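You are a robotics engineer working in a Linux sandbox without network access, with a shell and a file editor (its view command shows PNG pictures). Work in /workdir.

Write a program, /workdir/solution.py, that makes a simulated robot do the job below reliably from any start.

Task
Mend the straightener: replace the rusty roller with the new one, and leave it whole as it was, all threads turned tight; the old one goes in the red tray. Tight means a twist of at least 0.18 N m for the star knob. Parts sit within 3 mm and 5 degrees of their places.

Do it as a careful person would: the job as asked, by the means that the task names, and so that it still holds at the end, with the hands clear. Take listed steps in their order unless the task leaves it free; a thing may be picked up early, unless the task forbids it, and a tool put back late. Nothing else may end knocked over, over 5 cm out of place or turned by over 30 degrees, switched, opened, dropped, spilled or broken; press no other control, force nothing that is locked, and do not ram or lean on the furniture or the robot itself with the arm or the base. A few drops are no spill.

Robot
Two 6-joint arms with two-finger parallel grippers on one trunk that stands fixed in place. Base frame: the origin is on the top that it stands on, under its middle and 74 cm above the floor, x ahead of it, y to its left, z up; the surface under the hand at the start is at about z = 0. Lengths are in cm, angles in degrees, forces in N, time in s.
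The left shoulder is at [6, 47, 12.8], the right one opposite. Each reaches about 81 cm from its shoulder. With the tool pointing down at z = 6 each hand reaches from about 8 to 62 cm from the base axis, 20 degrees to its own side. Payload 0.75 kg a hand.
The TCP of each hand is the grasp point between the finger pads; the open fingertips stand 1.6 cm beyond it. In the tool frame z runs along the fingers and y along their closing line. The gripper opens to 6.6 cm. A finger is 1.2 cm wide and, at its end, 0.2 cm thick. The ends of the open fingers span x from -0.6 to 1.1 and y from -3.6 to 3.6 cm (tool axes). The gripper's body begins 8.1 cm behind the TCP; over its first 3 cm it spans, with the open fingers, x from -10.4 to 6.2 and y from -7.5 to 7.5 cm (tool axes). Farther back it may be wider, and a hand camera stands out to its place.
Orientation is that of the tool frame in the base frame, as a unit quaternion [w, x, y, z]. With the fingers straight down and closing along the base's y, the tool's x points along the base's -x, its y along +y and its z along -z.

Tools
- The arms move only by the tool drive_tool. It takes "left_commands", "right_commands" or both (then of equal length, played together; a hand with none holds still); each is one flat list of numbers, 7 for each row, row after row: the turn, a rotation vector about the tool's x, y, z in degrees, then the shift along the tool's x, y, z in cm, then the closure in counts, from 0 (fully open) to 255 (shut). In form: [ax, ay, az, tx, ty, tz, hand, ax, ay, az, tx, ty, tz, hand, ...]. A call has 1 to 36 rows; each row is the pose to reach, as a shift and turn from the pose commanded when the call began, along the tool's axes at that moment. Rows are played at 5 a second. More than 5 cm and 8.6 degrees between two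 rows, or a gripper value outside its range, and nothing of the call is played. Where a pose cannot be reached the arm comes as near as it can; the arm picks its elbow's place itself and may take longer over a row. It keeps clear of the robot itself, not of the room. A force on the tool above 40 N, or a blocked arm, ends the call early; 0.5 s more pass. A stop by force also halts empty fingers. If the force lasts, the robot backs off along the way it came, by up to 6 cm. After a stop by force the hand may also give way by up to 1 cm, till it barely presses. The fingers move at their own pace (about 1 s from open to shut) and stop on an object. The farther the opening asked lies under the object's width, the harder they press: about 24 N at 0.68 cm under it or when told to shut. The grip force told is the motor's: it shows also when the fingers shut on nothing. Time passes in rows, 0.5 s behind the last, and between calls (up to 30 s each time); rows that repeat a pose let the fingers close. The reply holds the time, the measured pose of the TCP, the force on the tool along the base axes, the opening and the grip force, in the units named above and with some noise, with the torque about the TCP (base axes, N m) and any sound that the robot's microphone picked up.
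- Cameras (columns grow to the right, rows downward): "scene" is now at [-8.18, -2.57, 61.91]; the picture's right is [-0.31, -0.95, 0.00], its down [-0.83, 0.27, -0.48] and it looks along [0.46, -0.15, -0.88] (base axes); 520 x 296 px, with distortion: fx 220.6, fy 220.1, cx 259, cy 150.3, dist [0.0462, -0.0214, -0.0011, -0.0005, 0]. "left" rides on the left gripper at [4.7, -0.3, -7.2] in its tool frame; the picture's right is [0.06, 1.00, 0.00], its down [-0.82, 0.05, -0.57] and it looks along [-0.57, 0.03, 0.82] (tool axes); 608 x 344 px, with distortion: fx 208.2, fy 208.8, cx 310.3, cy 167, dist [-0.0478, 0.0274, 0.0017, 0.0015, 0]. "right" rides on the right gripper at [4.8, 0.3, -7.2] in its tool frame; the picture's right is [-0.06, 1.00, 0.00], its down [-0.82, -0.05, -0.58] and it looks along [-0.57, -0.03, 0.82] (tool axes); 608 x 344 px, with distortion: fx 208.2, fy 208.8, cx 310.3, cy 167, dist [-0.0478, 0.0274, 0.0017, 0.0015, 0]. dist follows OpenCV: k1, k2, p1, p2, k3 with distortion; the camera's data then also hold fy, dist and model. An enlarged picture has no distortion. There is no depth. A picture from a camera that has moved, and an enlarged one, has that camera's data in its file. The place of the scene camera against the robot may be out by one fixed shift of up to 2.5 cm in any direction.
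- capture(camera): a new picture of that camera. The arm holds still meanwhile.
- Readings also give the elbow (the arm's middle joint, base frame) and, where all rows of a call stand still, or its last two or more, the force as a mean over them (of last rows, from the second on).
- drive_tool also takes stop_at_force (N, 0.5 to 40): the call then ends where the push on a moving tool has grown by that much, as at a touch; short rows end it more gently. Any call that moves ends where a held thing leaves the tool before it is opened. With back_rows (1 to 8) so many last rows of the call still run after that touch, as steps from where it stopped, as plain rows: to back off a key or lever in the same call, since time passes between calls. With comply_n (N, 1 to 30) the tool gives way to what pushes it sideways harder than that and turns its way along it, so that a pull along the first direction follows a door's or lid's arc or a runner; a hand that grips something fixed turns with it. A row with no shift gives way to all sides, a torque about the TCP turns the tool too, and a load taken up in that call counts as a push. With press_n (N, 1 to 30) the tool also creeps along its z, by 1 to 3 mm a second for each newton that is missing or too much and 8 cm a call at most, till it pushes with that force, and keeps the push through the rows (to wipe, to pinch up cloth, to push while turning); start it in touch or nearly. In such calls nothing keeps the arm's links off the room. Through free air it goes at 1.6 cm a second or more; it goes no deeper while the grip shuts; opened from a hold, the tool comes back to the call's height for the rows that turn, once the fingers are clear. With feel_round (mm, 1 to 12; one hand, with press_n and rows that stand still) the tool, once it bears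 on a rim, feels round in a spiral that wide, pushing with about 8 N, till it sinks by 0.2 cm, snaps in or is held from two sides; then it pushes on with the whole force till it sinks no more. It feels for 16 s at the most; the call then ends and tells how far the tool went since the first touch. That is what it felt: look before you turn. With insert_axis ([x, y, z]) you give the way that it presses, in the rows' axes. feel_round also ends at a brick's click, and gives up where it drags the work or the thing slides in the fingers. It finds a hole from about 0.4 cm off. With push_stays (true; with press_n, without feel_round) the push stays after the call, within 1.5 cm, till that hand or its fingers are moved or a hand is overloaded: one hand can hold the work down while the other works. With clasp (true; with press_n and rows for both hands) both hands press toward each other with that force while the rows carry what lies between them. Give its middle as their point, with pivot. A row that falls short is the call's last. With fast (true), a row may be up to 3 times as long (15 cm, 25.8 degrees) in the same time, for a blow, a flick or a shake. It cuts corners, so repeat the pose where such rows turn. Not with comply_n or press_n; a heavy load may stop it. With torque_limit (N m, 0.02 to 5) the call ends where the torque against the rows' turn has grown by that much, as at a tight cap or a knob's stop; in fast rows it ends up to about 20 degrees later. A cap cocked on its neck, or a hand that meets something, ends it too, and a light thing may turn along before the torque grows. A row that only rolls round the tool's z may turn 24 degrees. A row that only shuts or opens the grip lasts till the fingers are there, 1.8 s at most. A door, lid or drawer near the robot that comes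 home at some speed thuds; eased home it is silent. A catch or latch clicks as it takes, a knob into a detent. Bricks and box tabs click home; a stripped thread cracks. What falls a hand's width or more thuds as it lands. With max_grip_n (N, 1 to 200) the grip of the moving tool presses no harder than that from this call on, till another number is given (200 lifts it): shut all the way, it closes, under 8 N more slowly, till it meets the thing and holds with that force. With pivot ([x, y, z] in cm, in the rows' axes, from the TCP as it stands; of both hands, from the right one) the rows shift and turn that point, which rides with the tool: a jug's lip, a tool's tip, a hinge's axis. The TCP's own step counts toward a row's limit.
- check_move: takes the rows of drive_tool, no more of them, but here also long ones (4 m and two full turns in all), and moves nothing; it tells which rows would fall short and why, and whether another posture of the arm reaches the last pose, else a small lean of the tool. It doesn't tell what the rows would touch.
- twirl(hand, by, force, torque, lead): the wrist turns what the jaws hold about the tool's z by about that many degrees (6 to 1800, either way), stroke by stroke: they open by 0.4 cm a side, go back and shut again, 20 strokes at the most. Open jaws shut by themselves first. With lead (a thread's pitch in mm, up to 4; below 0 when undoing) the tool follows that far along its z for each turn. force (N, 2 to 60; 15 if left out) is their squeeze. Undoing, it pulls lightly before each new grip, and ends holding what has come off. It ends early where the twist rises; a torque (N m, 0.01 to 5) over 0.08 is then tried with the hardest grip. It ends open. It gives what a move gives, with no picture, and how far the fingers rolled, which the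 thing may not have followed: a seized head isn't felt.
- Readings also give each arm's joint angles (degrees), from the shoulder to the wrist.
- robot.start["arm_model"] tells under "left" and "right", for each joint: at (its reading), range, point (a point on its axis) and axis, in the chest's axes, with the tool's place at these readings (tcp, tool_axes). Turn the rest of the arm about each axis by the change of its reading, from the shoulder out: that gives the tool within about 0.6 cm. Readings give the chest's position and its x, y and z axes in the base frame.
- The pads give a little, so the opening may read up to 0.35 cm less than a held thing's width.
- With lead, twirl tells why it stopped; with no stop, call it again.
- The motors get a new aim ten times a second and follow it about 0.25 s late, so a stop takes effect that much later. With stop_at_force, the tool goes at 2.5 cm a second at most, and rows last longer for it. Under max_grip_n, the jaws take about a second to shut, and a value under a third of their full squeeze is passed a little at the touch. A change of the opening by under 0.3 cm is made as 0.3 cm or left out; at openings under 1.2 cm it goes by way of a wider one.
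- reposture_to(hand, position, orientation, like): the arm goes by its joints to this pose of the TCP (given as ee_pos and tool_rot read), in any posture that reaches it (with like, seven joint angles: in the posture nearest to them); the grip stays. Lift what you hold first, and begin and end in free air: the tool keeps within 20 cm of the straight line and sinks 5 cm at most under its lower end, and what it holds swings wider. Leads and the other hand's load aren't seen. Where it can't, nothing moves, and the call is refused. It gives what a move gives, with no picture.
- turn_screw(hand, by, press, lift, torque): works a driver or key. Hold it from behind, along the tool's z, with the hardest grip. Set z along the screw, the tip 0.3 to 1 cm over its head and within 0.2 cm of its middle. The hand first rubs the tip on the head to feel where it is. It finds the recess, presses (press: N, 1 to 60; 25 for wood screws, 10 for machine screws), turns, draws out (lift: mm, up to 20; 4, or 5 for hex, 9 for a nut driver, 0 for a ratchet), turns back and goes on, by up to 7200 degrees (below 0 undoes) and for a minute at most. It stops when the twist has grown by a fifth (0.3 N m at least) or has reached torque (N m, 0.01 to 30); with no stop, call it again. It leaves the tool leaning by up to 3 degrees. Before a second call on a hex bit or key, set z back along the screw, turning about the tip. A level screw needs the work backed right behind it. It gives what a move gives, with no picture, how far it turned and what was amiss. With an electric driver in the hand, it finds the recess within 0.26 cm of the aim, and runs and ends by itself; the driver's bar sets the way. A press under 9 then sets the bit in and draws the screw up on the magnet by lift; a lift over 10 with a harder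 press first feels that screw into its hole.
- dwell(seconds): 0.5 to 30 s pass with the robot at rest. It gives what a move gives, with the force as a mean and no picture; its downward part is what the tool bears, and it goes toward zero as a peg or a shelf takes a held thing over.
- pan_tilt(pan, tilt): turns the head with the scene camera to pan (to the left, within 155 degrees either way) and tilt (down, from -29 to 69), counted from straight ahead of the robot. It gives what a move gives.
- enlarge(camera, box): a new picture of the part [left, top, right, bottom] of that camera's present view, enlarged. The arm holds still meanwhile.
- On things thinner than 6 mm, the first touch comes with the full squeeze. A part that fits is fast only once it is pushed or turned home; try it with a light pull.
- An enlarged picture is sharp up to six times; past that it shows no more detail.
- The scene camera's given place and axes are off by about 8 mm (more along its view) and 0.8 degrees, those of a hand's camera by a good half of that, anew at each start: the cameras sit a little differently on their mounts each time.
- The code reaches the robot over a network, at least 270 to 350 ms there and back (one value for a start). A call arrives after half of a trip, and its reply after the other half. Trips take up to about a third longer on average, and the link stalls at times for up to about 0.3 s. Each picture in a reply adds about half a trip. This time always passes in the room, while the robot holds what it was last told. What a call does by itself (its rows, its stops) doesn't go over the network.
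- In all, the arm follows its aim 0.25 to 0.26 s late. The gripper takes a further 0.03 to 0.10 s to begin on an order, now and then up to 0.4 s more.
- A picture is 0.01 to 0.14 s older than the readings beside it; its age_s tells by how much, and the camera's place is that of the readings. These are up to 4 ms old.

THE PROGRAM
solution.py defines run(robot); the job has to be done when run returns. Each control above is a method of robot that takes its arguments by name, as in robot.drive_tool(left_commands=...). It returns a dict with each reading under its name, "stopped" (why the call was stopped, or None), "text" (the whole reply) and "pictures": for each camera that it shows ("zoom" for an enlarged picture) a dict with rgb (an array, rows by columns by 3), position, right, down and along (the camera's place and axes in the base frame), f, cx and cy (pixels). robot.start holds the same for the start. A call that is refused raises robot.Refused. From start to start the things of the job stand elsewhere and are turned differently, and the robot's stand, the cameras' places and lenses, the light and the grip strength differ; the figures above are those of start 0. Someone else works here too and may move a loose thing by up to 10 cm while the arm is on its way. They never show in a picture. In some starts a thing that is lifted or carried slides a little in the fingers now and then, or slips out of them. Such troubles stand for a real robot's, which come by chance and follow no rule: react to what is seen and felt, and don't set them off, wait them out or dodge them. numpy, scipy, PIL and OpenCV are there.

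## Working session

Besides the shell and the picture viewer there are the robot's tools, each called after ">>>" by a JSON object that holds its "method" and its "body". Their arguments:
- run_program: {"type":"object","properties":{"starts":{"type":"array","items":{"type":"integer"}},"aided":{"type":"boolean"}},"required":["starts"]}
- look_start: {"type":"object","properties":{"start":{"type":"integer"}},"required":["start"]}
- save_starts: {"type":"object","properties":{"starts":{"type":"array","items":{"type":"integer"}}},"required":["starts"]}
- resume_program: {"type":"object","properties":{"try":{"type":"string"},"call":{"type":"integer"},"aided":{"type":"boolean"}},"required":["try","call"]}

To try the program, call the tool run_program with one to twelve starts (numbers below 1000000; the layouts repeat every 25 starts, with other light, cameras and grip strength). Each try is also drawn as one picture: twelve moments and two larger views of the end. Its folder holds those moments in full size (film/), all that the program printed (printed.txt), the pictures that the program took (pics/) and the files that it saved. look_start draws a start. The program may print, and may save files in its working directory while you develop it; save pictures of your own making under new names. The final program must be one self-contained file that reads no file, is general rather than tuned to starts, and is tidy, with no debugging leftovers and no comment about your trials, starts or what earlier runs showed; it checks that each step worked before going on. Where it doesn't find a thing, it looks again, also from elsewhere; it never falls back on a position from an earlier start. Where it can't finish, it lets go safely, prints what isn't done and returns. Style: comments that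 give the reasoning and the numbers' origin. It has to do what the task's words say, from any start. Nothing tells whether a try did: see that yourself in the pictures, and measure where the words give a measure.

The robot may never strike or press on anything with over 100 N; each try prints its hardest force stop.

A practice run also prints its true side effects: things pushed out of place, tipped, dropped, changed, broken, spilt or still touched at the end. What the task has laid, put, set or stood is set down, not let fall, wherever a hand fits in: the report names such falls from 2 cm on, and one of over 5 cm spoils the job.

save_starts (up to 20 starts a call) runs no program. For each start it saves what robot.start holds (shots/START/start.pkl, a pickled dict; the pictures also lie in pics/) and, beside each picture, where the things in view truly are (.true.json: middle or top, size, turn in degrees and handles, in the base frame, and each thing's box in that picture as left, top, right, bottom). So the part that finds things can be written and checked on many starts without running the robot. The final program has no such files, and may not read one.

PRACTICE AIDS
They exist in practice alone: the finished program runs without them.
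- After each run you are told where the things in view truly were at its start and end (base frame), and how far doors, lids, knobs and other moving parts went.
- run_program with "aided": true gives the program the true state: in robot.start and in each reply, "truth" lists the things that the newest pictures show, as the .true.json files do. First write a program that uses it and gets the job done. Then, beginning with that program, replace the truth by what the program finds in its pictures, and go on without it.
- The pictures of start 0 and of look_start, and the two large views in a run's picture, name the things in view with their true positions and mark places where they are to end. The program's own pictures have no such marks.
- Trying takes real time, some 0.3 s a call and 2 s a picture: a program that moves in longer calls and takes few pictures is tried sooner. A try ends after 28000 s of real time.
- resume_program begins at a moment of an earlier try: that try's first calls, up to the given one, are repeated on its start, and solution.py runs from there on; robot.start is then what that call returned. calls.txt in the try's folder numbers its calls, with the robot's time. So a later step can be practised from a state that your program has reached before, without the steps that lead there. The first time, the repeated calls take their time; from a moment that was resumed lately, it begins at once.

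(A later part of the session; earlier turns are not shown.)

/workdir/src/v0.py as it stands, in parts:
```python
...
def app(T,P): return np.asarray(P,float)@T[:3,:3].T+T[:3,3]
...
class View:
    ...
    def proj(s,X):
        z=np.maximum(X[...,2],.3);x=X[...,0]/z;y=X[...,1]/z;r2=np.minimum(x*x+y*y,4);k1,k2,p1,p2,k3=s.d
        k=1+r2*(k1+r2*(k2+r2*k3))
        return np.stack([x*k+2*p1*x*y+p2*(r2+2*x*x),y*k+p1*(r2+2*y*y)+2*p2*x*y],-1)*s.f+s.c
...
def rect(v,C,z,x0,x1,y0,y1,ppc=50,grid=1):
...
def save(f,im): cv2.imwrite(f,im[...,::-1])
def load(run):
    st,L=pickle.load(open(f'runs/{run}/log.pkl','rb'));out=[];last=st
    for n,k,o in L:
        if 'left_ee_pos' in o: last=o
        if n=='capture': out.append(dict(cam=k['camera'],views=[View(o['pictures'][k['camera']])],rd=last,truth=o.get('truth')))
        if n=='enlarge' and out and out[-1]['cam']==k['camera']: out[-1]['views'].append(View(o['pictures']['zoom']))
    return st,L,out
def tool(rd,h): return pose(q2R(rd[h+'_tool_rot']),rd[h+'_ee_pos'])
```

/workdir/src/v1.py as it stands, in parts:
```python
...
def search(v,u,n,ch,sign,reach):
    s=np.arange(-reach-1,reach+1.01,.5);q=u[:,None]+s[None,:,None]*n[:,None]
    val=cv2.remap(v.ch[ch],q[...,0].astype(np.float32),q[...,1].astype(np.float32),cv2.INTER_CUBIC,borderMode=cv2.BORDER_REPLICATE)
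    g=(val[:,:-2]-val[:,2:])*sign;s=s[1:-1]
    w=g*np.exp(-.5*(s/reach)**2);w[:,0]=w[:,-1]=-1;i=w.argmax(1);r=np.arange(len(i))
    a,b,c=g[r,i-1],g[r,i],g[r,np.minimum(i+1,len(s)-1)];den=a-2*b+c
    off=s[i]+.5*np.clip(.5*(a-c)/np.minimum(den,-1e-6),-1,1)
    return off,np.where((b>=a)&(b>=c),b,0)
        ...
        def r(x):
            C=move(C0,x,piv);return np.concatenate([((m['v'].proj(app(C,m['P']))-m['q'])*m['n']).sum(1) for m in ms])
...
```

```bash
cd /workdir; d=$(ls -d runs/* | tail -1); grep ^ax $d/printed.txt | sed -E 's/ +/ /g' | awk -F'[][]' '{print $1,"|",$2,"|",$6}' | awk 'NR<=32 || NR%2==0'
```

```text
ax0 0.15  |  0. 0.06 -0.08 |  81.1 5.4 0. 100.5 -0.3 74.2 -9.4
ax0 0.30  |  0.05 0.1 -0.04 |  81. 5.4 0. 100.4 -0.3 74.2 -9.7
ax0 0.45  |  0.21 0.12 -0.05 |  80.8 5.5 0. 100.4 -0.3 74.3 -9.9
ax0 0.60  |  0.38 0.12 -0.01 |  80.6 5.5 0. 100.3 -0.3 74.3 -10.1
ax0 0.75  |  0.51 0.11 -0.06 |  80.4 5.6 0. 100.2 -0.3 74.3 -10.3
ax0 0.90  | 0.63 0.16 0.  |  80.2 5.6 0. 100.1 -0.3 74.3 -10.5
ax0 1.05  |  0.75 0.14 -0.05 |  80. 5.7 0. 100. -0.2 74.3 -10.7
ax0 1.20  | 0.99 0.15 0.01 |  79.6 5.7 0. 99.9 -0.2 74.4 -11.1
ax0 1.35  | 1.09 0.14 0.02 |  79.5 5.7 0. 99.9 -0.2 74.4 -11.3
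ax0 1.50  |  1.24 0.14 -0.01 |  79.3 5.8 0. 99.8 -0.2 74.4 -11.5
ax0 1.35  | 1.25 0.16 0.  |  79.3 5.9 0. 99.8 -0.2 74.4 -11.5
ax0 1.20  | 1.25 0.18 0.01 |  79.3 5.9 0. 99.7 -0.2 74.4 -11.5
ax0 1.05  | 1.25 0.19 0.02 |  79.3 5.9 0. 99.7 -0.2 74.4 -11.5
ax0 0.90  | 1.11 0.21 0.02 |  79.5 5.9 0. 99.7 -0.2 74.4 -11.3
ax0 0.75  | 0.96 0.27 0.02 |  79.7 5.9 0. 99.7 -0.2 74.4 -11.1
ax0 0.60  | 0.79 0.28 0.02 |  79.9 5.9 0. 99.7 -0.2 74.4 -10.9
ax0 0.45  | 0.61 0.34 0.03 |  80.2 5.9 0. 99.7 -0.2 74.4 -10.6
ax0 0.30  | 0.47 0.36 0.02 |  80.4 5.9 0. 99.7 -0.2 74.4 -10.3
ax0 0.15  | 0.35 0.37 0.  |  80.6 5.9 0. 99.7 -0.2 74.4 -10.1
ax0 -0.00  |  0.18 0.41 -0.01 | 80.9 5.9 0. 99.7 -0.2 74.4 -9.9
ax0 -0.15  | 0.04 0.42 0.  | 81.1 5.9 0. 99.7 -0.2 74.3 -9.6
ax0 -0.30  | -0.08 0.43 -0.04 | 81.3 5.9 0. 99.8 -0.2 74.3 -9.5
ax0 -0.45  | -0.24 0.46 -0.04 | 81.5 5.9 0. 99.8 -0.2 74.2 -9.3
ax0 -0.60  | -0.38 0.47 -0.05 | 81.7 5.9 0. 99.8 -0.2 74.2 -9. 
ax0 -0.75  | -0.59 0.48 -0.05 | 82. 5.9 0. 99.8 -0.2 74.2 -8.7
ax0 -0.90  | -0.71 0.49 -0.04 | 82.2 5.9 0. 99.9 -0.2 74.3 -8.5
ax0 -0.75  | -0.72 0.48 -0.04 | 82.2 5.9 0. 99.9 -0.2 74.3 -8.5
ax0 -0.60  | -0.72 0.47 -0.04 | 82.2 5.9 0. 99.9 -0.2 74.3 -8.5
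ax0 -0.45  | -0.7 0.45 -0.04 | 82.2 5.8 0. 99.9 -0.2 74.3 -8.5
ax0 -0.30  | -0.56 0.44 -0.06 | 82. 5.8 0. 99.9 -0.2 74.3 -8.7
ax0 -0.15  | -0.39 0.41 -0.08 | 81.7 5.8 0. 99.9 -0.2 74.3 -9. 
ax0 -0.00  | -0.22 0.38 -0.07 | 81.5 5.8 0. 99.9 -0.2 74.3 -9.2
ax1 0.30  | -0.24 0.4 0.02 | 81.5 5.8 0. 99.8 -0.2 74.4 -9.2
ax1 0.60  | -0.17 0.68 -0.07 | 81.5 6.4 0. 99.2 -0.2 74.5 -9.2
ax1 0.90  | -0.12 0.94 0.01 | 81.5 6.9 0. 98.4 -0.2 74.8 -9.2
ax1 1.20  | -0.08 1.19 0.01 | 81.5 7.3 0. 97.8 -0.2 75. -9.3
ax1 1.50  | -0.05 1.49 -0.04 | 81.5 7.9 0. 97.2 -0.2 75. -9.3
ax1 1.20  | -0.05 1.57 0.  | 81.5 8. 0. 97. -0.2 75. -9.3
ax1 0.90  | -0.07 1.42 -0.18 | 81.5 7.9 0. 97.4 -0.2 75. -9.2
ax1 0.60  | -0.13 1.12 -0.23 | 81.5 7.5 0. 98.1 -0.2 74.8 -9.2
ax1 0.30  | -0.16 0.78 -0.34 | 81.5 7. 0. 99. -0.2 74.5 -9.2
ax1 -0.00  | -0.19 0.56 -0.25 | 81.5 6.5 0. 99.5 -0.2 74.4 -9.2
ax1 -0.30  | -0.23 0.31 -0.23 |  81.5 6. 0. 100.1 -0.2 74.2 -9.2
ax1 -0.60  | -0.26 0.01 -0.28 |  81.4 5.4 0. 100.9 -0.2 74. -9.3
ax1 -0.90  | -0.18 -0.34 -0.18 |  81.3 4.7 0. 101.6 -0.2 73.9 -9.5
ax1 -0.60  | -0.17 -0.36 -0.18 |  81.2 4.7 0. 101.6 -0.2 73.9 -9.5
ax1 -0.30  | -0.16 -0.28 -0.04 |  81.2 4.7 0. 101.4 -0.2 74. -9.5
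ax1 -0.00  | -0.09 0.09 0.01 |  81.2 5.3 0. 100.5 -0.2 74.3 -9.5
ax2 0.30  | -0.11 0.05 0.13 |  81.2 5.3 0. 100.2 -0.2 74.7 -9.5
ax2 0.60  | -0.1 0.08 0.37 | 81.2 5.3 0. 99.7 -0.2 75.3 -9.5
ax2 0.90  | -0.09 0.07 0.51 | 81.2 5.3 0. 99.5 -0.2 75.7 -9.5
ax2 1.20  | -0.1 0.07 0.7  | 81.2 5.3 0. 99.1 -0.2 76.3 -9.5
ax2 1.50  | -0.08 0.11 1.02 | 81.2 5.3 0. 98.5 -0.2 76.9 -9.5
ax2 1.20  | -0.06 0.23 1.05 | 81.2 5.3 0. 98.5 -0.2 76.6 -9.5
ax2 0.90  | -0.01 0.41 1.04 | 81.2 5.3 0. 98.5 -0.2 76.1 -9.5
ax2 0.60  | -0.03 0.47 0.93 | 81.2 5.3 0. 98.7 -0.2 75.6 -9.5
ax2 0.30  | -0.04 0.46 0.62 | 81.2 5.3 0. 99.3 -0.2 74.9 -9.5
ax2 -0.00  | 0. 0.49 0.45 | 81.2 5.3 0. 99.5 -0.2 74.4 -9.5
ax2 -0.30  | 0.01 0.53 0.21 | 81.2 5.5 0. 99.9 -0.2 73.9 -9.5
ax2 -0.60  | -0.03 0.41 -0.16 |  81.2 5.6 0. 100.5 -0.2 73.3 -9.5
ax2 -0.90  |  0. 0.44 -0.37 |  81.2 5.6 0. 100.8 -0.2 72.8 -9.5
ax2 -0.60  | -0.02 0.31 -0.39 |  81.2 5.7 0. 100.8 -0.2 73.1 -9.5
ax2 -0.30  | -0.06 0.17 -0.43 |  81.2 5.7 0. 100.8 -0.2 73.6 -9.5
ax2 -0.00  | -0.07 0.06 -0.27 |  81.2 5.7 0. 100.6 -0.2 74.2 -9.5
```

```bash
cd /workdir; cat > tmp/a.py <<'E'
import sys;sys.path.insert(0,'src')
from v1 import *
st,L,S=load('007_start0');S=S[6:23]+S[27:32]
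PS=pickle.load(open('tmp/poses7.pkl','rb'))
ims=[]
for i,y in ((12,-12.5),(17,12.5),(19,12.5)):
    ims.append(rect(S[i]['views'][1],PS[i][3],8.2,1.9-2.5,1.9+2.5,y-2.5,y+2.5,90,.5)[:450,:450])
a=np.hstack(ims)
b=np.hstack([rect(S[5]['views'][1],PS[5][3],8.1,-2,2,-3.5,3.5,90,.5)[:360,:630],rect(S[17]['views'][1],PS[17][3],2.5,-5,5,13,18,72,.5)[:720,:360].transpose(1,0,2)])
save('tmp/a.png',np.vstack([a,b]))
for i,y in ((12,-12.5),(17,12.5)):
    v=S[i]['views'][1];C=PS[i][3];th=np.radians(np.arange(0,360,5));r=np.arange(1.3,2.05,.005)
    P=np.stack([1.9+np.cos(th)[:,None]*r,y+np.sin(th)[:,None]*r,8.2+0*th[:,None]*r],-1);u=v.proj(app(C,P)).astype(np.float32)
    g=cv2.remap(v.ch['lum'],u[...,0],u[...,1],cv2.INTER_CUBIC);d=np.abs(g[:,4:]-g[:,:-4]);print(r[2:-2][d.argmax(1)].reshape(6,12).round(2))
E
python3 tmp/a.py
```

```text
[[1.52 1.54 1.58 1.65 1.72 1.78 1.81 1.79 1.75 1.68 1.61 1.56]
 [1.54 1.56 1.6  1.67 1.74 1.79 1.82 1.79 1.75 1.68 1.61 1.56]
 [1.54 1.57 1.61 1.68 1.74 1.79 1.81 1.78 1.72 1.66 1.59 1.55]
 [1.53 1.55 1.6  1.66 1.72 1.77 1.79 1.82 1.86 1.86 1.82 1.77]
 [1.73 1.72 2.01 1.96 1.9  1.76 1.99 1.95 1.87 1.95 1.71 1.7 ]
 [1.71 1.75 1.79 1.81 1.8  1.79 1.79 1.76 1.73 1.66 1.6  1.55]]
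[[1.53 1.55 1.6  1.67 1.73 1.78 1.81 1.81 1.84 1.87 1.88 1.84]
 [1.8  1.78 1.79 1.85 1.95 2.03 1.81 1.78 2.01 1.92 1.85 1.81]
 [1.83 1.87 1.92 1.94 1.93 1.86 1.81 1.77 1.72 1.66 1.58 1.54]
 [1.52 1.54 1.59 1.65 1.71 1.76 1.79 1.77 1.72 1.65 1.59 1.54]
 [1.52 1.54 1.59 1.65 1.72 1.76 1.8  1.77 1.73 1.67 1.6  1.56]
 [1.53 1.55 1.59 1.67 1.72 1.78 1.8  1.78 1.74 1.68 1.6  1.56]]
```

View /workdir/tmp/a.png

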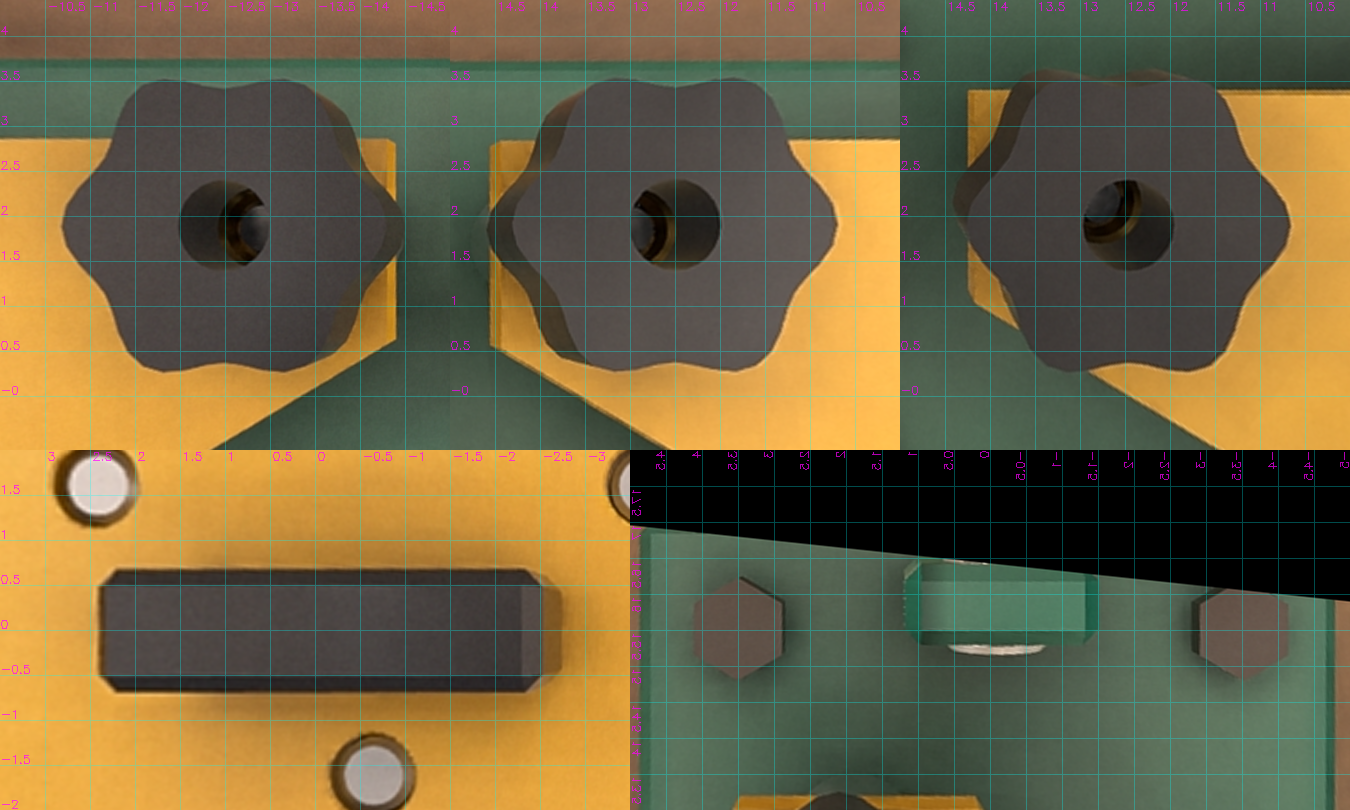

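```bash
cd /workdir; cat > src/a_geom.py <<'E'
from collections import namedtuple

import cv2
import numpy as np
from scipy.spatial import ConvexHull
from scipy.spatial.transform import Rotation


class Trouble(Exception):
    """A step did not work, and trying it again has not helped."""


# ---------------------------------------------------------------- geometry
# Poses are 4 x 4 matrices; lengths are in cm and angles in degrees.

UP = np.array([0.0, 0.0, 1.0])


def rot(vector):
    return Rotation.from_rotvec(vector, degrees=True).as_matrix()


def rot_vector(matrix):
    return Rotation.from_matrix(matrix).as_rotvec(degrees=True)


def rot_z(angle):
    return rot([0, 0, angle])


def pose(at=(0, 0, 0), turn=np.eye(3)):
    result = np.eye(4)
    result[:3, :3], result[:3, 3] = turn, at
    return result


def inverse(frame):
    return pose(-frame[:3, :3].T @ frame[:3, 3], frame[:3, :3].T)


def carry(frame, points):
    return np.asarray(points, float) @ frame[:3, :3].T + frame[:3, 3]


def shifted(frame, by):
    return pose(frame[:3, 3] + by, frame[:3, :3])


def nearest_rotation(axes):
    """The rotation whose columns are these (rounded) axes."""
    return Rotation.from_matrix(np.array(axes, float).T).as_matrix()


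def wrap(angle, period=360):
    return (angle + period / 2) % period - period / 2


def bearing(vector):
    return np.degrees(np.arctan2(vector[1], vector[0]))


def length(vector):
    return float(np.linalg.norm(vector))


def lean(frame):
    """Angle between a frame's z axis and the vertical."""
    return np.degrees(np.arccos(np.clip(frame[2, 2], -1, 1)))


def pointing_down(at, heading):
    """Tool pose with the fingers straight down and the hand camera looking toward heading."""
    return pose(at, rot_z(heading) @ np.diag([-1.0, 1.0, -1.0]))


def heading_of(tool):
    return bearing(tool[:3, 1]) - 90


E
cat > src/b_fit.py <<'E'
# ---------------------------------------------------------------- pictures and edge fitting
# Every thing is found by laying a model of its edges on the picture and moving the model
# until its edges lie on the picture's.

class View:
    """One picture with its lens, the place given for its camera, and the channels to search."""

    def __init__(self, picture):
        self.rgb = picture["rgb"]
        self.size = np.array(self.rgb.shape[1::-1])
        self.focal = np.array([picture["f"], picture.get("fy", picture["f"])])
        self.centre = np.array([picture["cx"], picture["cy"]])
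        self.dist = np.array(picture.get("dist", [0] * 5), float)
        self.given = pose(picture["position"],
                          nearest_rotation([picture["right"], picture["down"], picture["along"]]))
        smooth = cv2.GaussianBlur(self.rgb.astype(np.float32) / 255, (0, 0), 0.7)
        red, green, blue = cv2.split(smooth)
        light = 0.3 * red + 0.59 * green + 0.11 * blue
        # The cameras blur colour more than brightness, so colour is scaled by an equally
        # blurred brightness; that keeps its edges in place.
        level = cv2.GaussianBlur(light, (0, 0), 1.0) + 0.04
        self.channels = {"light": light, "green": 1.3 * (green - red) / level,
                         "yellow": (green - blue) / level, "warm": 0.7 * (red - blue) / level}

    def project(self, points):
        """Pixels of points in the camera's frame."""
        flat = points[..., :2] / np.maximum(points[..., 2:], 0.3)
        x, y = flat[..., 0], flat[..., 1]
        r2 = np.minimum(x * x + y * y, 4)
        k1, k2, p1, p2, k3 = self.dist
        gain = 1 + r2 * (k1 + r2 * (k2 + r2 * k3))
        return self.centre + self.focal * np.stack(
            [x * gain + 2 * p1 * x * y + p2 * (r2 + 2 * x * x),
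             y * gain + p1 * (r2 + 2 * y * y) + 2 * p2 * x * y], -1)

    def contains(self, points, margin=3):
        pixels = self.project(points)
        return (points[..., 2] > 1) & ((pixels > margin) & (pixels < self.size - 1 - margin)).all(-1)

    def sample(self, image, pixels):
        pixels = pixels.astype(np.float32)
        return cv2.remap(image, pixels[..., 0], pixels[..., 1], cv2.INTER_CUBIC,
                         borderMode=cv2.BORDER_REPLICATE)


class Solid:
    """A convex body that hides what lies behind it."""

    def __init__(self, corners, margin=0.0):
        self.faces = np.unique(ConvexHull(corners).equations.round(5), axis=0)
        self.faces[:, 3] -= margin

    def hides(self, frame, points):
        """Which points (camera frame) are hidden when the body stands at frame."""
        local = inverse(frame)
        start = carry(local, points)
        depth = start @ self.faces[:, :3].T + self.faces[:, 3]
        rate = (local[:3, 3] - start) @ self.faces[:, :3].T
        with np.errstate(all="ignore"):
            cut = -depth / rate
        return np.where(rate > 0, cut, 1).min(1) - np.where(rate < 0, cut, 0).max(1) > 0.004


def prism(outline, foot, top):
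    return Solid([(x, y, z) for x, y in outline for z in (foot, top)])


# An edge runs along a level outline (places and outward normals). Its profile lists the body's
# corners there as (outward offset, height); the one on the skyline is the edge that shows.
# sign is +1 where the channel is higher inside the outline, -1 where it is higher outside,
# and 0 where that depends on the background. An edge is not hidden by the solid of its owner.
Edge = namedtuple("Edge", "places normals profile channel sign owner")


class Model:
    """The edges of a thing, and the solids of which it is made, in its own frame."""

    def __init__(self, edges, solids):
        self.edges, self.solids = edges, solids

    def hides(self, frame, points, skip=None):
        hidden = np.zeros(len(points), bool)
        for name, solid in self.solids:
            if name != skip:
                hidden |= solid.hides(frame, points)
        return hidden

    def marks(self, frame):
        """For each edge: its visible points with their tangents and normals, channel and sign."""
        eye = inverse(frame)[:3, 3]
        for edge in self.edges:
            profile = np.array(edge.profile, float)
            ahead = ((eye[:2] - edge.places) * edge.normals).sum(1)[:, None]
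            spread = (profile[:, 0] - ahead) / np.maximum(eye[2] - profile[:, 1], 0.1)
            corner = profile[spread.argmax(1)]
            points = np.c_[edge.places + edge.normals * corner[:, :1], corner[:, 1]]
            shown = ~self.hides(frame, carry(frame, points), edge.owner)
            normals = np.c_[edge.normals, np.zeros(len(points))][shown]
            yield points[shown], np.cross(UP, normals), normals, edge.channel, edge.sign


def strongest_step(view, pixels, across, channel, sign, reach):
    """Search across an edge: the pixels of the best step in the channel, and whether there is one."""
    offsets = np.arange(-reach - 1, reach + 1.01, 0.5)
    values = view.sample(view.channels[channel], pixels[:, None] + offsets[:, None] * across[:, None])
    steps = values[:, :-2] - values[:, 2:]
    steps = steps * sign if sign else np.abs(steps)
    offsets = offsets[1:-1]
    best = 1 + (steps * np.exp(-0.5 * (offsets / reach) ** 2))[:, 1:-1].argmax(1)
    before, peak, after = (steps[np.arange(len(best)), best + k] for k in (-1, 0, 1))
    vertex = 0.25 * (before - after) / np.minimum(before - 2 * peak + after, -1e-6)
    found = (peak >= np.maximum(before, after)) & (peak > 0.02)  # 0.02: above the cameras' grain
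    return pixels + (offsets[best] + np.clip(vertex, -0.5, 0.5))[:, None] * across, found


def match_edges(views, model, frame, reach, covers):
    """Pair the model's visible edge points with steps in the pictures, up to reach degrees off."""
    matches = []
    for points, tangents, normals, channel, sign in model.marks(frame):
        seen = carry(frame, points)
        free = np.ones(len(points), bool)
        for other, other_frame in covers:
            free &= ~other.hides(other_frame, seen)
        for view in views:
            use = free & view.contains(seen)
            if not use.any():
                continue
            pixels = view.project(seen[use])
            along, outward = (view.project(carry(frame, points[use] + 0.01 * way[use])) - pixels
                              for way in (tangents, normals))
            across = along[:, ::-1] * [1, -1] / np.linalg.norm(along, axis=1)[:, None]
            across *= np.where((across * outward).sum(1) < 0, -1, 1)[:, None]
            span = max(2.5, np.radians(reach) * view.focal[0])
            hits, found = strongest_step(view, pixels, across, channel, sign, span)
            matches.append((view, points[use], across, hits, found, span))
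    return matches


# frame: the thing in the camera's frame. count and share: edge points that lie on an edge of the
# picture. doubt: standard deviations of the three turns and three shifts.
Fit = namedtuple("Fit", "frame count share doubt")


def fit_model(views, model, guess, reach, freedom, pivot=(0, 0, 0), covers=()):
    """Move a model from guess (camera frame) onto the pictures, which share one camera place.

    reach is how far off the edges may be at first, in degrees of view. freedom gives the expected
    errors of the guess: turns about the pivot and shifts, along the model's axes. covers lists
    (model, frame) of things that may stand in front.
    """
    freedom = np.array(freedom, float)
    pivot = np.array(pivot, float)
    change = np.zeros(6)

    def moved(by):
        return guess @ pose(pivot + by[3:], rot(by[:3])) @ pose(-pivot)

    def misses(by):
        frame = moved(by)
        return np.concatenate([((view.project(carry(frame, points)) - hits) * across).sum(1)
                               for view, points, across, hits, _, _ in matches])

    stages = [reach * 0.6 ** k for k in range(12) if reach * 0.6 ** k > 0.3] + [0.2, 0.2]
    for stage in stages:
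        matches = match_edges(views, model, moved(change), stage, covers)
        if not matches:
            return Fit(guess, 0, 0.0, freedom)
        found = np.concatenate([match[4] for match in matches])
        scale = np.concatenate([np.full(len(match[4]), max(0.5, match[5] / 3 - 0.4)) for match in matches])
        for _ in range(4):
            miss = misses(change)
            slopes = np.stack([misses(change + step) - miss for step in 1e-3 * np.eye(6)], 1) / 1e-3
            # Far misses belong to other things and get no say. Neighbouring points err
            # together, so five of them count as one measurement.
            weights = found / (1 + (miss / scale) ** 2) ** 2 / scale ** 2 / 5
            normal = slopes.T @ (slopes * weights[:, None]) + np.diag(freedom ** -2)
            change -= np.linalg.solve(normal, slopes.T @ (weights * miss) + change / freedom ** 2)
    good = found & (np.abs(misses(change)) < 1)
    return Fit(moved(change), int(good.sum()), good.mean(), np.sqrt(np.diag(np.linalg.inv(normal))))


E
cat > src/c_models.py <<'E'
# ---------------------------------------------------------------- the things
# All sizes were measured in enlarged pictures. The straightener's frame lies on the bench under
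# its middle, with x toward the row of two rollers and the studs; a loose part's frame lies in the
# middle of its underside.

AXLES = [(-1.9, 0.0), (-1.9, -7.2), (-1.9, 7.2), (1.9, -3.6), (1.9, 3.6)]
STUDS = [(1.9, -12.5), (1.9, 12.5)]
BASE_TOP, ROLLER_SEAT, COLLAR_SEAT, PLATE_SEAT, KNOB_SEAT = 2.0, 2.4, 4.4, 5.5, 6.1
AXLE_TOP, STUD_TOP = 6.05, 7.2
PLATE_OUTLINE = [(-2.9, -8.4), (0.5, -13.9), (3.1, -13.9), (3.1, 13.9), (0.5, 13.9), (-2.9, 8.4)]


def circle(centre, radius, count=None):
    count = count or max(16, int(30 * radius))
    angles = (np.arange(count) + 0.5) * 2 * np.pi / count
    normals = np.c_[np.cos(angles), np.sin(angles)]
    return centre + radius * normals, normals


def polygon(corners, step=0.3, gap=0.2):
    """Places and outward normals along an anticlockwise polygon, clear of its corners."""
    places, normals = [], []
    for start, end in zip(np.array(corners), np.roll(corners, -1, 0)):
        side = length(end - start)
        way = (end - start) / side
        for distance in np.linspace(gap, side - gap, max(2, int(side / step))):
            places.append(start + distance * way)
            normals.append((way[1], -way[0]))
    return np.array(places), np.array(normals)


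def rectangle(centre, half_x, half_y):
    return np.array([(-1, -1), (1, -1), (1, 1), (-1, 1)]) * (half_x, half_y) + centre


def cylinder(centre, radius, foot, top):
    return prism(circle(centre, radius + 0.08, 14)[0], foot, top)


def plate_model(foot=0.0, bare=True):
    """The bridge plate; bare where no knobs cover the holes for the studs."""
    top = foot + 0.6
    edges = [Edge(*polygon(PLATE_OUTLINE, 0.6), [(0, foot), (0, top)], "yellow", 1, "plate"),
             Edge(*polygon(PLATE_OUTLINE), [(0, foot), (0, top)], "light", 1, "plate"),
             Edge(*polygon(rectangle((0, 0), 0.7, 2.5), gap=0.4),
                  [(0, top), (0, top + 1.8), (-0.2, top + 2)], "light", -1, "handle")]
    edges += [Edge(*circle(axle, 0.565, 20), [(0, top)], "light", -1, "plate") for axle in AXLES]
    solids = [("plate", prism(np.array(PLATE_OUTLINE) * (1.03, 1.01), foot, top - 0.01)),
              ("handle", prism(rectangle((0, 0), 0.8, 2.6), top, top + 2))]
    return Model(edges, solids)


def straightener_model(plate, knobs, open_axle=None):
    """The straightener with or without plate and knobs; nothing is assumed to sit on open_axle."""
    edges = [Edge(*polygon(rectangle((0, 0), 5, 17)), [(0, 0), (0, 1.85), (-0.15, BASE_TOP)],
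                  "green", 1, None)]
    solids = []
    for end in (-1, 1):
        solids.append(("guide", prism(rectangle((0, 15.5 * end), 1.3, 0.65), BASE_TOP, 4.8)))
        for side in (-1, 1):
            bolt = (3.5 * side, 15.5 * end)
            edges.append(Edge(*polygon(circle(bolt, 0.7, 6)[0]), [(0, BASE_TOP), (0, 2.5)], "green", -1, None))
    for stud, knob in zip(STUDS, knobs):
        solids.append(("post", cylinder(stud, 0.9, BASE_TOP, PLATE_SEAT)))
        solids.append(("knob", cylinder(stud, 1.8, KNOB_SEAT, 8.4) if knob
                       else cylinder(stud, 0.4, PLATE_SEAT, STUD_TOP)))
    for axle in AXLES:
        solids.append((("roller", axle), cylinder(axle, 2.0, ROLLER_SEAT, COLLAR_SEAT - 0.01)))
        solids.append((("collar", axle), cylinder(axle, 0.9, COLLAR_SEAT, 5.39)))
        edges.append(Edge(*circle(axle, 0.385, 20), [(0, AXLE_TOP)], "light", 1, "plate"))
        if axle != open_axle:
            edges.append(Edge(*circle(axle, 1.24), [(0, COLLAR_SEAT)], "light", -1, ("roller", axle)))
    if plate:
        bridge = plate_model(PLATE_SEAT)
        edges, solids = edges + bridge.edges, solids + bridge.solids
    return Model(edges, solids)


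def knob_model():
    angles = (np.arange(72) + 0.5) * 2 * np.pi / 72
    radius, slope = 1.665 + 0.135 * np.cos(6 * angles), -0.81 * np.sin(6 * angles)  # six lobes
    out, along = np.c_[np.cos(angles), np.sin(angles)], np.c_[-np.sin(angles), np.cos(angles)]
    normals = (radius[:, None] * out - slope[:, None] * along) / np.hypot(radius, slope)[:, None]
    return Model([Edge(radius[:, None] * out, normals, [(0, 0.9), (0, 2.1)], "light", -1, "knob"),
                  Edge(*circle((0, 0), 0.5, 30), [(0, 2.1)], "light", -1, "knob")],
                 [("knob", cylinder((0, 0), 1.85, 0, 2.1))])


class Fingers(Model):
    """The two fingers at an opening, in the tool's frame, as triangulated from the hand cameras."""

    # Corners of one finger as (x, y beyond half the opening, z): the inner and outer corner of
    # its end on the camera's side, the far corner, and points up the two long edges that show.
    NEAR, OUTER, FAR = (0.9, 0.007, 1.6), (0.9, 0.162, 1.6), (-0.087, -0.007, 1.565)
    BACK, SPINE = (1.627, 1.747, -2.0), (-1.378, 0.356, -2.0)
    BLADE = Solid([NEAR, OUTER, FAR, (2.5, 3.7, -6.4), (2.5, 0.5, -6.4), (-3, 0.7, -6.4), (-3, 3.7, -6.4)], 0.12)
    ROOT = prism(rectangle((-1.0, 5.0), 3.5, 4.7), -9, -3.7)

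    def __init__(self, opening):
        super().__init__([], [])
        self.half = np.array([0, opening / 2, 0])

    def hides(self, frame, points, skip=None):
        hidden = np.zeros(len(points), bool)
        for side in (-1, 1):
            finger = frame @ np.diag([1.0, side, 1.0, 1.0]) @ pose(self.half)
            hidden |= self.BLADE.hides(finger, points) | self.ROOT.hides(finger, points)
        return hidden

    def marks(self, frame):
        for side in (-1, 1):
            for start, end, count, outward in ((self.OUTER, self.BACK, 25, (1, 0, 0.5)),
                                               (self.NEAR, self.FAR, 10, (0, -1, 0)),
                                               (self.FAR, self.SPINE, 25, (0, -1, 0))):
                way = np.subtract(end, start)
                points = start + np.linspace(0.08, 0.92, count)[:, None] * way + self.half
                yield (*(np.broadcast_to(v, points.shape) * (1, side, 1) for v in (points, way, outward)),
                       "light", -1)


E
cat > dev.py <<'E'
import sys,pickle,json,glob,os
sys.path.insert(0,'/workdir')
for _f in sorted(glob.glob('/workdir/src/[a-j]_*.py')): exec(compile(open(_f).read(),_f,'exec'))
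np.set_printoptions(precision=2,suppress=True,linewidth=170)
def save(f,im): cv2.imwrite(f,np.ascontiguousarray(im[...,::-1]))
def shot(s): return pickle.load(open(f'/workdir/shots/{s}/start.pkl','rb'))
def truth(s):
    d={}
    for x in json.load(open(f'/workdir/shots/{s}/pics/000_scene.true.json'))['things']: d.setdefault(x['name'],x)
    return d
def rd_tool(o,h):
    q=o[h+'_tool_rot'];return pose(o[h+'_ee_pos'],Rotation.from_quat([*q[1:],q[0]]).as_matrix())
def overlay(v,model,frame,covers=(),sc=1,im=None,shade=False):
    if im is None: im=cv2.resize(v.rgb,None,fx=sc,fy=sc,interpolation=cv2.INTER_CUBIC)
    if shade:
        yy,xx=np.mgrid[0:v.size[1]:6,0:v.size[0]:6];u=np.c_[xx.ravel(),yy.ravel()].astype(float);X=rays(v,u)*30
        for m,f in covers:
            for a in u[m.hides(f,X)]: cv2.circle(im,(int(a[0]*sc),int(a[1]*sc)),0,(0,128,255),-1)
    for view,pts,ac,hits,found,span in match_edges([v],model,frame,.2,covers):
        u=v.project(carry(frame,pts));e=np.abs(((u-hits)*ac).sum(1))
        for a,o,ee in zip(u,found,e): cv2.circle(im,tuple(np.round((a+.5)*sc-.5).astype(int).tolist()),1 if sc>1 or v.focal[0]>400 else 0,(0,255,0) if o and ee<1 else (255,0,0),-1)
    return im
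def rays(v,u):
    K=np.array([[v.focal[0],0,v.centre[0]],[0,v.focal[1],v.centre[1]],[0,0,1]])
    n=cv2.undistortPoints(np.asarray(u,float).reshape(-1,1,2),K,v.dist).reshape(-1,2);return np.c_[n,np.ones(len(n))]
def rect(v,C,z,x0,x1,y0,y1,ppc=50,grid=1):
    ys=y1-np.arange(int(round((y1-y0)*ppc)))/ppc;xs=x1-np.arange(int(round((x1-x0)*ppc)))/ppc
    Y,X=np.meshgrid(ys,xs);im=v.sample(v.rgb,v.project(carry(C,np.stack([X,Y,0*X+z],-1))))
    if grid:
        o=im.copy()
        for x in np.arange(np.ceil(x0),x1,grid): r=int(round((x1-x)*ppc));cv2.line(o,(0,r),(im.shape[1],r),(0,255,255),1);cv2.putText(im,f'{x:g}',(0,r-2),0,.35,(255,0,255))
        for y in np.arange(np.ceil(y0),y1,grid): c=int(round((y1-y)*ppc));cv2.line(o,(c,0),(c,im.shape[0]),(0,255,255),1);cv2.putText(im,f'{y:g}',(c+2,10),0,.35,(255,0,255))
        im=cv2.addWeighted(im,.75,o,.25,0)
    return im
def tile(ims,cols):
    h=max(i.shape[0] for i in ims);w=max(i.shape[1] for i in ims);W=np.zeros((h*((len(ims)+cols-1)//cols),w*cols,3),np.uint8)
    for k,i in enumerate(ims): W[(k//cols)*h:(k//cols)*h+i.shape[0],(k%cols)*w:(k%cols)*w+i.shape[1]]=i
    return W
def pic(path):
    d=json.load(open(path[:-4]+'.json'));d['rgb']=cv2.imread(path)[...,::-1].copy();return View(d)
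E
cat > tmp/a.py <<'E'
exec(open('dev.py').read())
import time
ims=[];out=[]
for s in range(30):
    d=shot(s);line=f'{s:2d}'
    for h in ('right','left'):
        v=View(d['pictures'][h]);g=inverse(v.given)@rd_tool(d,h);F=Fingers(d[h+'_grip_width']);t=time.time()
        f=fit_model([v],F,g,9,[.6,.6,.6,.5,.5,.6]);e=inverse(f.frame)@g
        line+=f' {h[0]} {f.share:.2f} {rot_vector(e[:3,:3])} {inverse(f.frame)[:3,3]-inverse(g)[:3,3]}'
        if (s,h) in((8,'right'),(16,'right'),(14,'right'),(3,'left')): ims.append(overlay(v,F,f.frame));overlay(v,Model([],[]),f.frame,[(F,f.frame)],im=ims[-1],shade=True)
    print(line)
print(f.doubt,time.time()-t)
save('tmp/a.png',tile(ims,2))
E
python3 tmp/a.py
```

```text
 0 r 0.91 [-0.05 -0.13  0.31] [-0.52 -0.09  0.31] l 0.90 [-0.25  0.1   0.38] [ 0.04  0.06 -0.04]
 1 r 0.96 [ 0.17  0.04 -0.16] [-0.02  0.09 -0.3 ] l 0.83 [-0.4  -0.25  0.51] [ 0.42 -0.6  -0.72]
 2 r 0.94 [ 0.07 -0.21  0.03] [-0.07 -0.14 -0.05] l 0.68 [-0.09 -0.35 -0.2 ] [-0.41 -0.28  0.26]
 3 r 0.90 [ 0.04 -0.52  0.19] [ 0.44  0.1  -0.25] l 0.88 [-0.28 -0.06  0.1 ] [ 0.17 -0.39 -0.16]
 4 r 0.90 [ 0.03 -0.22  0.23] [ 0.58 -0.11 -0.18] l 0.89 [-0.4  -0.17 -0.12] [0.09 0.31 0.34]
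 5 r 0.97 [ 0.07  0.11 -0.17] [-0.16 -0.11  0.66] l 0.89 [-0.34  0.1   0.05] [ 0.16 -0.28 -0.37]
 6 r 0.92 [-0.19 -0.21 -0.34] [-0.81  0.3   0.66] l 0.86 [ 0.23 -0.16 -0.28] [ 0.3  -0.17 -0.83]
 7 r 0.86 [ 0.34 -0.25 -0.22] [ 0.42  0.37 -0.47] l 0.85 [-0.07 -0.14 -0.07] [ 0.6  -0.16 -0.5 ]
 8 r 0.96 [ 0.21 -0.17 -0.  ] [ 0.35  0.05 -0.74] l 0.88 [-0.15 -0.36 -0.53] [-0.06 -0.33  0.41]
 9 r 0.88 [ 0.01 -0.02  0.08] [-0.2   0.41  0.45] l 0.89 [ 0.06 -0.09 -0.49] [ 0.17  0.39 -0.84]
10 r 0.92 [ 0.04 -0.2  -0.43] [-0.09 -0.34  0.04] l 0.86 [-0.13 -0.37 -0.09] [ 0.4  -0.2  -0.38]
11 r 0.93 [0.05 0.19 0.11] [0.13 0.52 0.38] l 0.88 [-0.09 -0.21 -0.05] [-0.34 -0.53  0.32]
12 r 0.90 [ 0.24 -0.17 -0.28] [ 0.42 -0.11 -0.29] l 0.93 [-0.15 -0.3  -0.11] [0.11 0.05 0.3 ]
13 r 0.94 [-0.11 -0.23  0.2 ] [-0.37 -0.11  0.13] l 0.96 [-0.21 -0.06 -0.06] [-0.13  0.31 -0.34]
14 r 0.91 [ 0.41 -0.36 -0.16] [-0.88 -0.16  0.69] l 0.87 [ 0.27 -0.01 -0.36] [-0.3  -0.25  0.88]
15 r 0.80 [0.05 0.05 0.09] [ 0.84  0.42 -1.04] l 0.82 [-0.21 -0.31  0.11] [ 0.21 -0.5  -0.82]
16 r 0.82 [ 0.25 -0.19 -0.07] [ 0.78 -0.02 -0.84] l 0.78 [ 0.25 -0.62 -0.46] [-0.26 -0.56  0.45]
17 r 0.87 [-0.11 -0.52  0.2 ] [ 0.17  0.19 -0.19] l 0.83 [ 0.08 -0.28 -0.35] [ 0.28 -0.09 -0.31]
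18 r 0.95 [-0.1   0.31  0.18] [ 0.31  0.34 -0.05] l 0.90 [-0.04  0.05 -0.61] [ 0.16 -0.33 -0.6 ]
19 r 0.89 [ 0.14 -0.23  0.12] [-0.01  0.22  0.13] l 0.88 [-0.2   0.07 -0.03] [ 0.32 -0.04 -0.84]
20 r 0.90 [ 0.16 -0.31 -0.1 ] [ 0.23  0.05 -0.18] l 0.79 [ 0.   -0.52 -0.45] [-0.18 -0.    0.05]
21 r 0.79 [ 0.16 -0.39 -0.13] [-0.   -0.32  0.16] l 0.82 [-0.47 -0.02  0.17] [ 0.56  0.18 -0.86]
22 r 0.93 [-0.18 -0.29  0.09] [-0.23 -0.55  0.29] l 0.81 [-0.12  0.27 -0.17] [-0.28  0.07  0.42]
23 r 0.89 [ 0.43 -0.3   0.01] [-0.6  -0.34  0.22] l 0.87 [ 0.31 -0.09 -0.25] [ 0.64  0.12 -0.46]
24 r 0.82 [ 0.05 -0.44 -0.1 ] [-0.26  0.15  0.6 ] l 0.87 [-0.05 -0.42 -0.25] [-0.02 -0.14 -0.26]
25 r 0.93 [ 0.04 -0.12  0.29] [-0.27  0.25 -0.07] l 0.86 [-0.09 -0.18  0.17] [-0.28 -0.13  0.61]
26 r 0.90 [-0.21 -0.46  0.29] [0.77 0.37 0.07] l 0.87 [-0.   -0.39 -0.14] [-0.57 -0.2  -0.23]
27 r 0.88 [ 0.21  0.12 -0.08] [ 0.37  0.06 -0.26] l 0.89 [ 0.04  0.1  -0.27] [-0.04  0.29  0.27]
28 r 0.92 [-0.04 -0.5   0.07] [ 0.11  0.14 -0.51] l 0.89 [-0.27 -0.12  0.06] [ 0.58  0.44 -0.2 ]
29 r 0.92 [ 0.31 -0.07  0.01] [ 0.25 -0.11 -0.43] l 0.86 [-0.03 -0.02 -0.13] [0.13 0.2  0.29]
[0.38 0.3  0.24 0.01 0.02 0.03] 0.05659341812133789
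```

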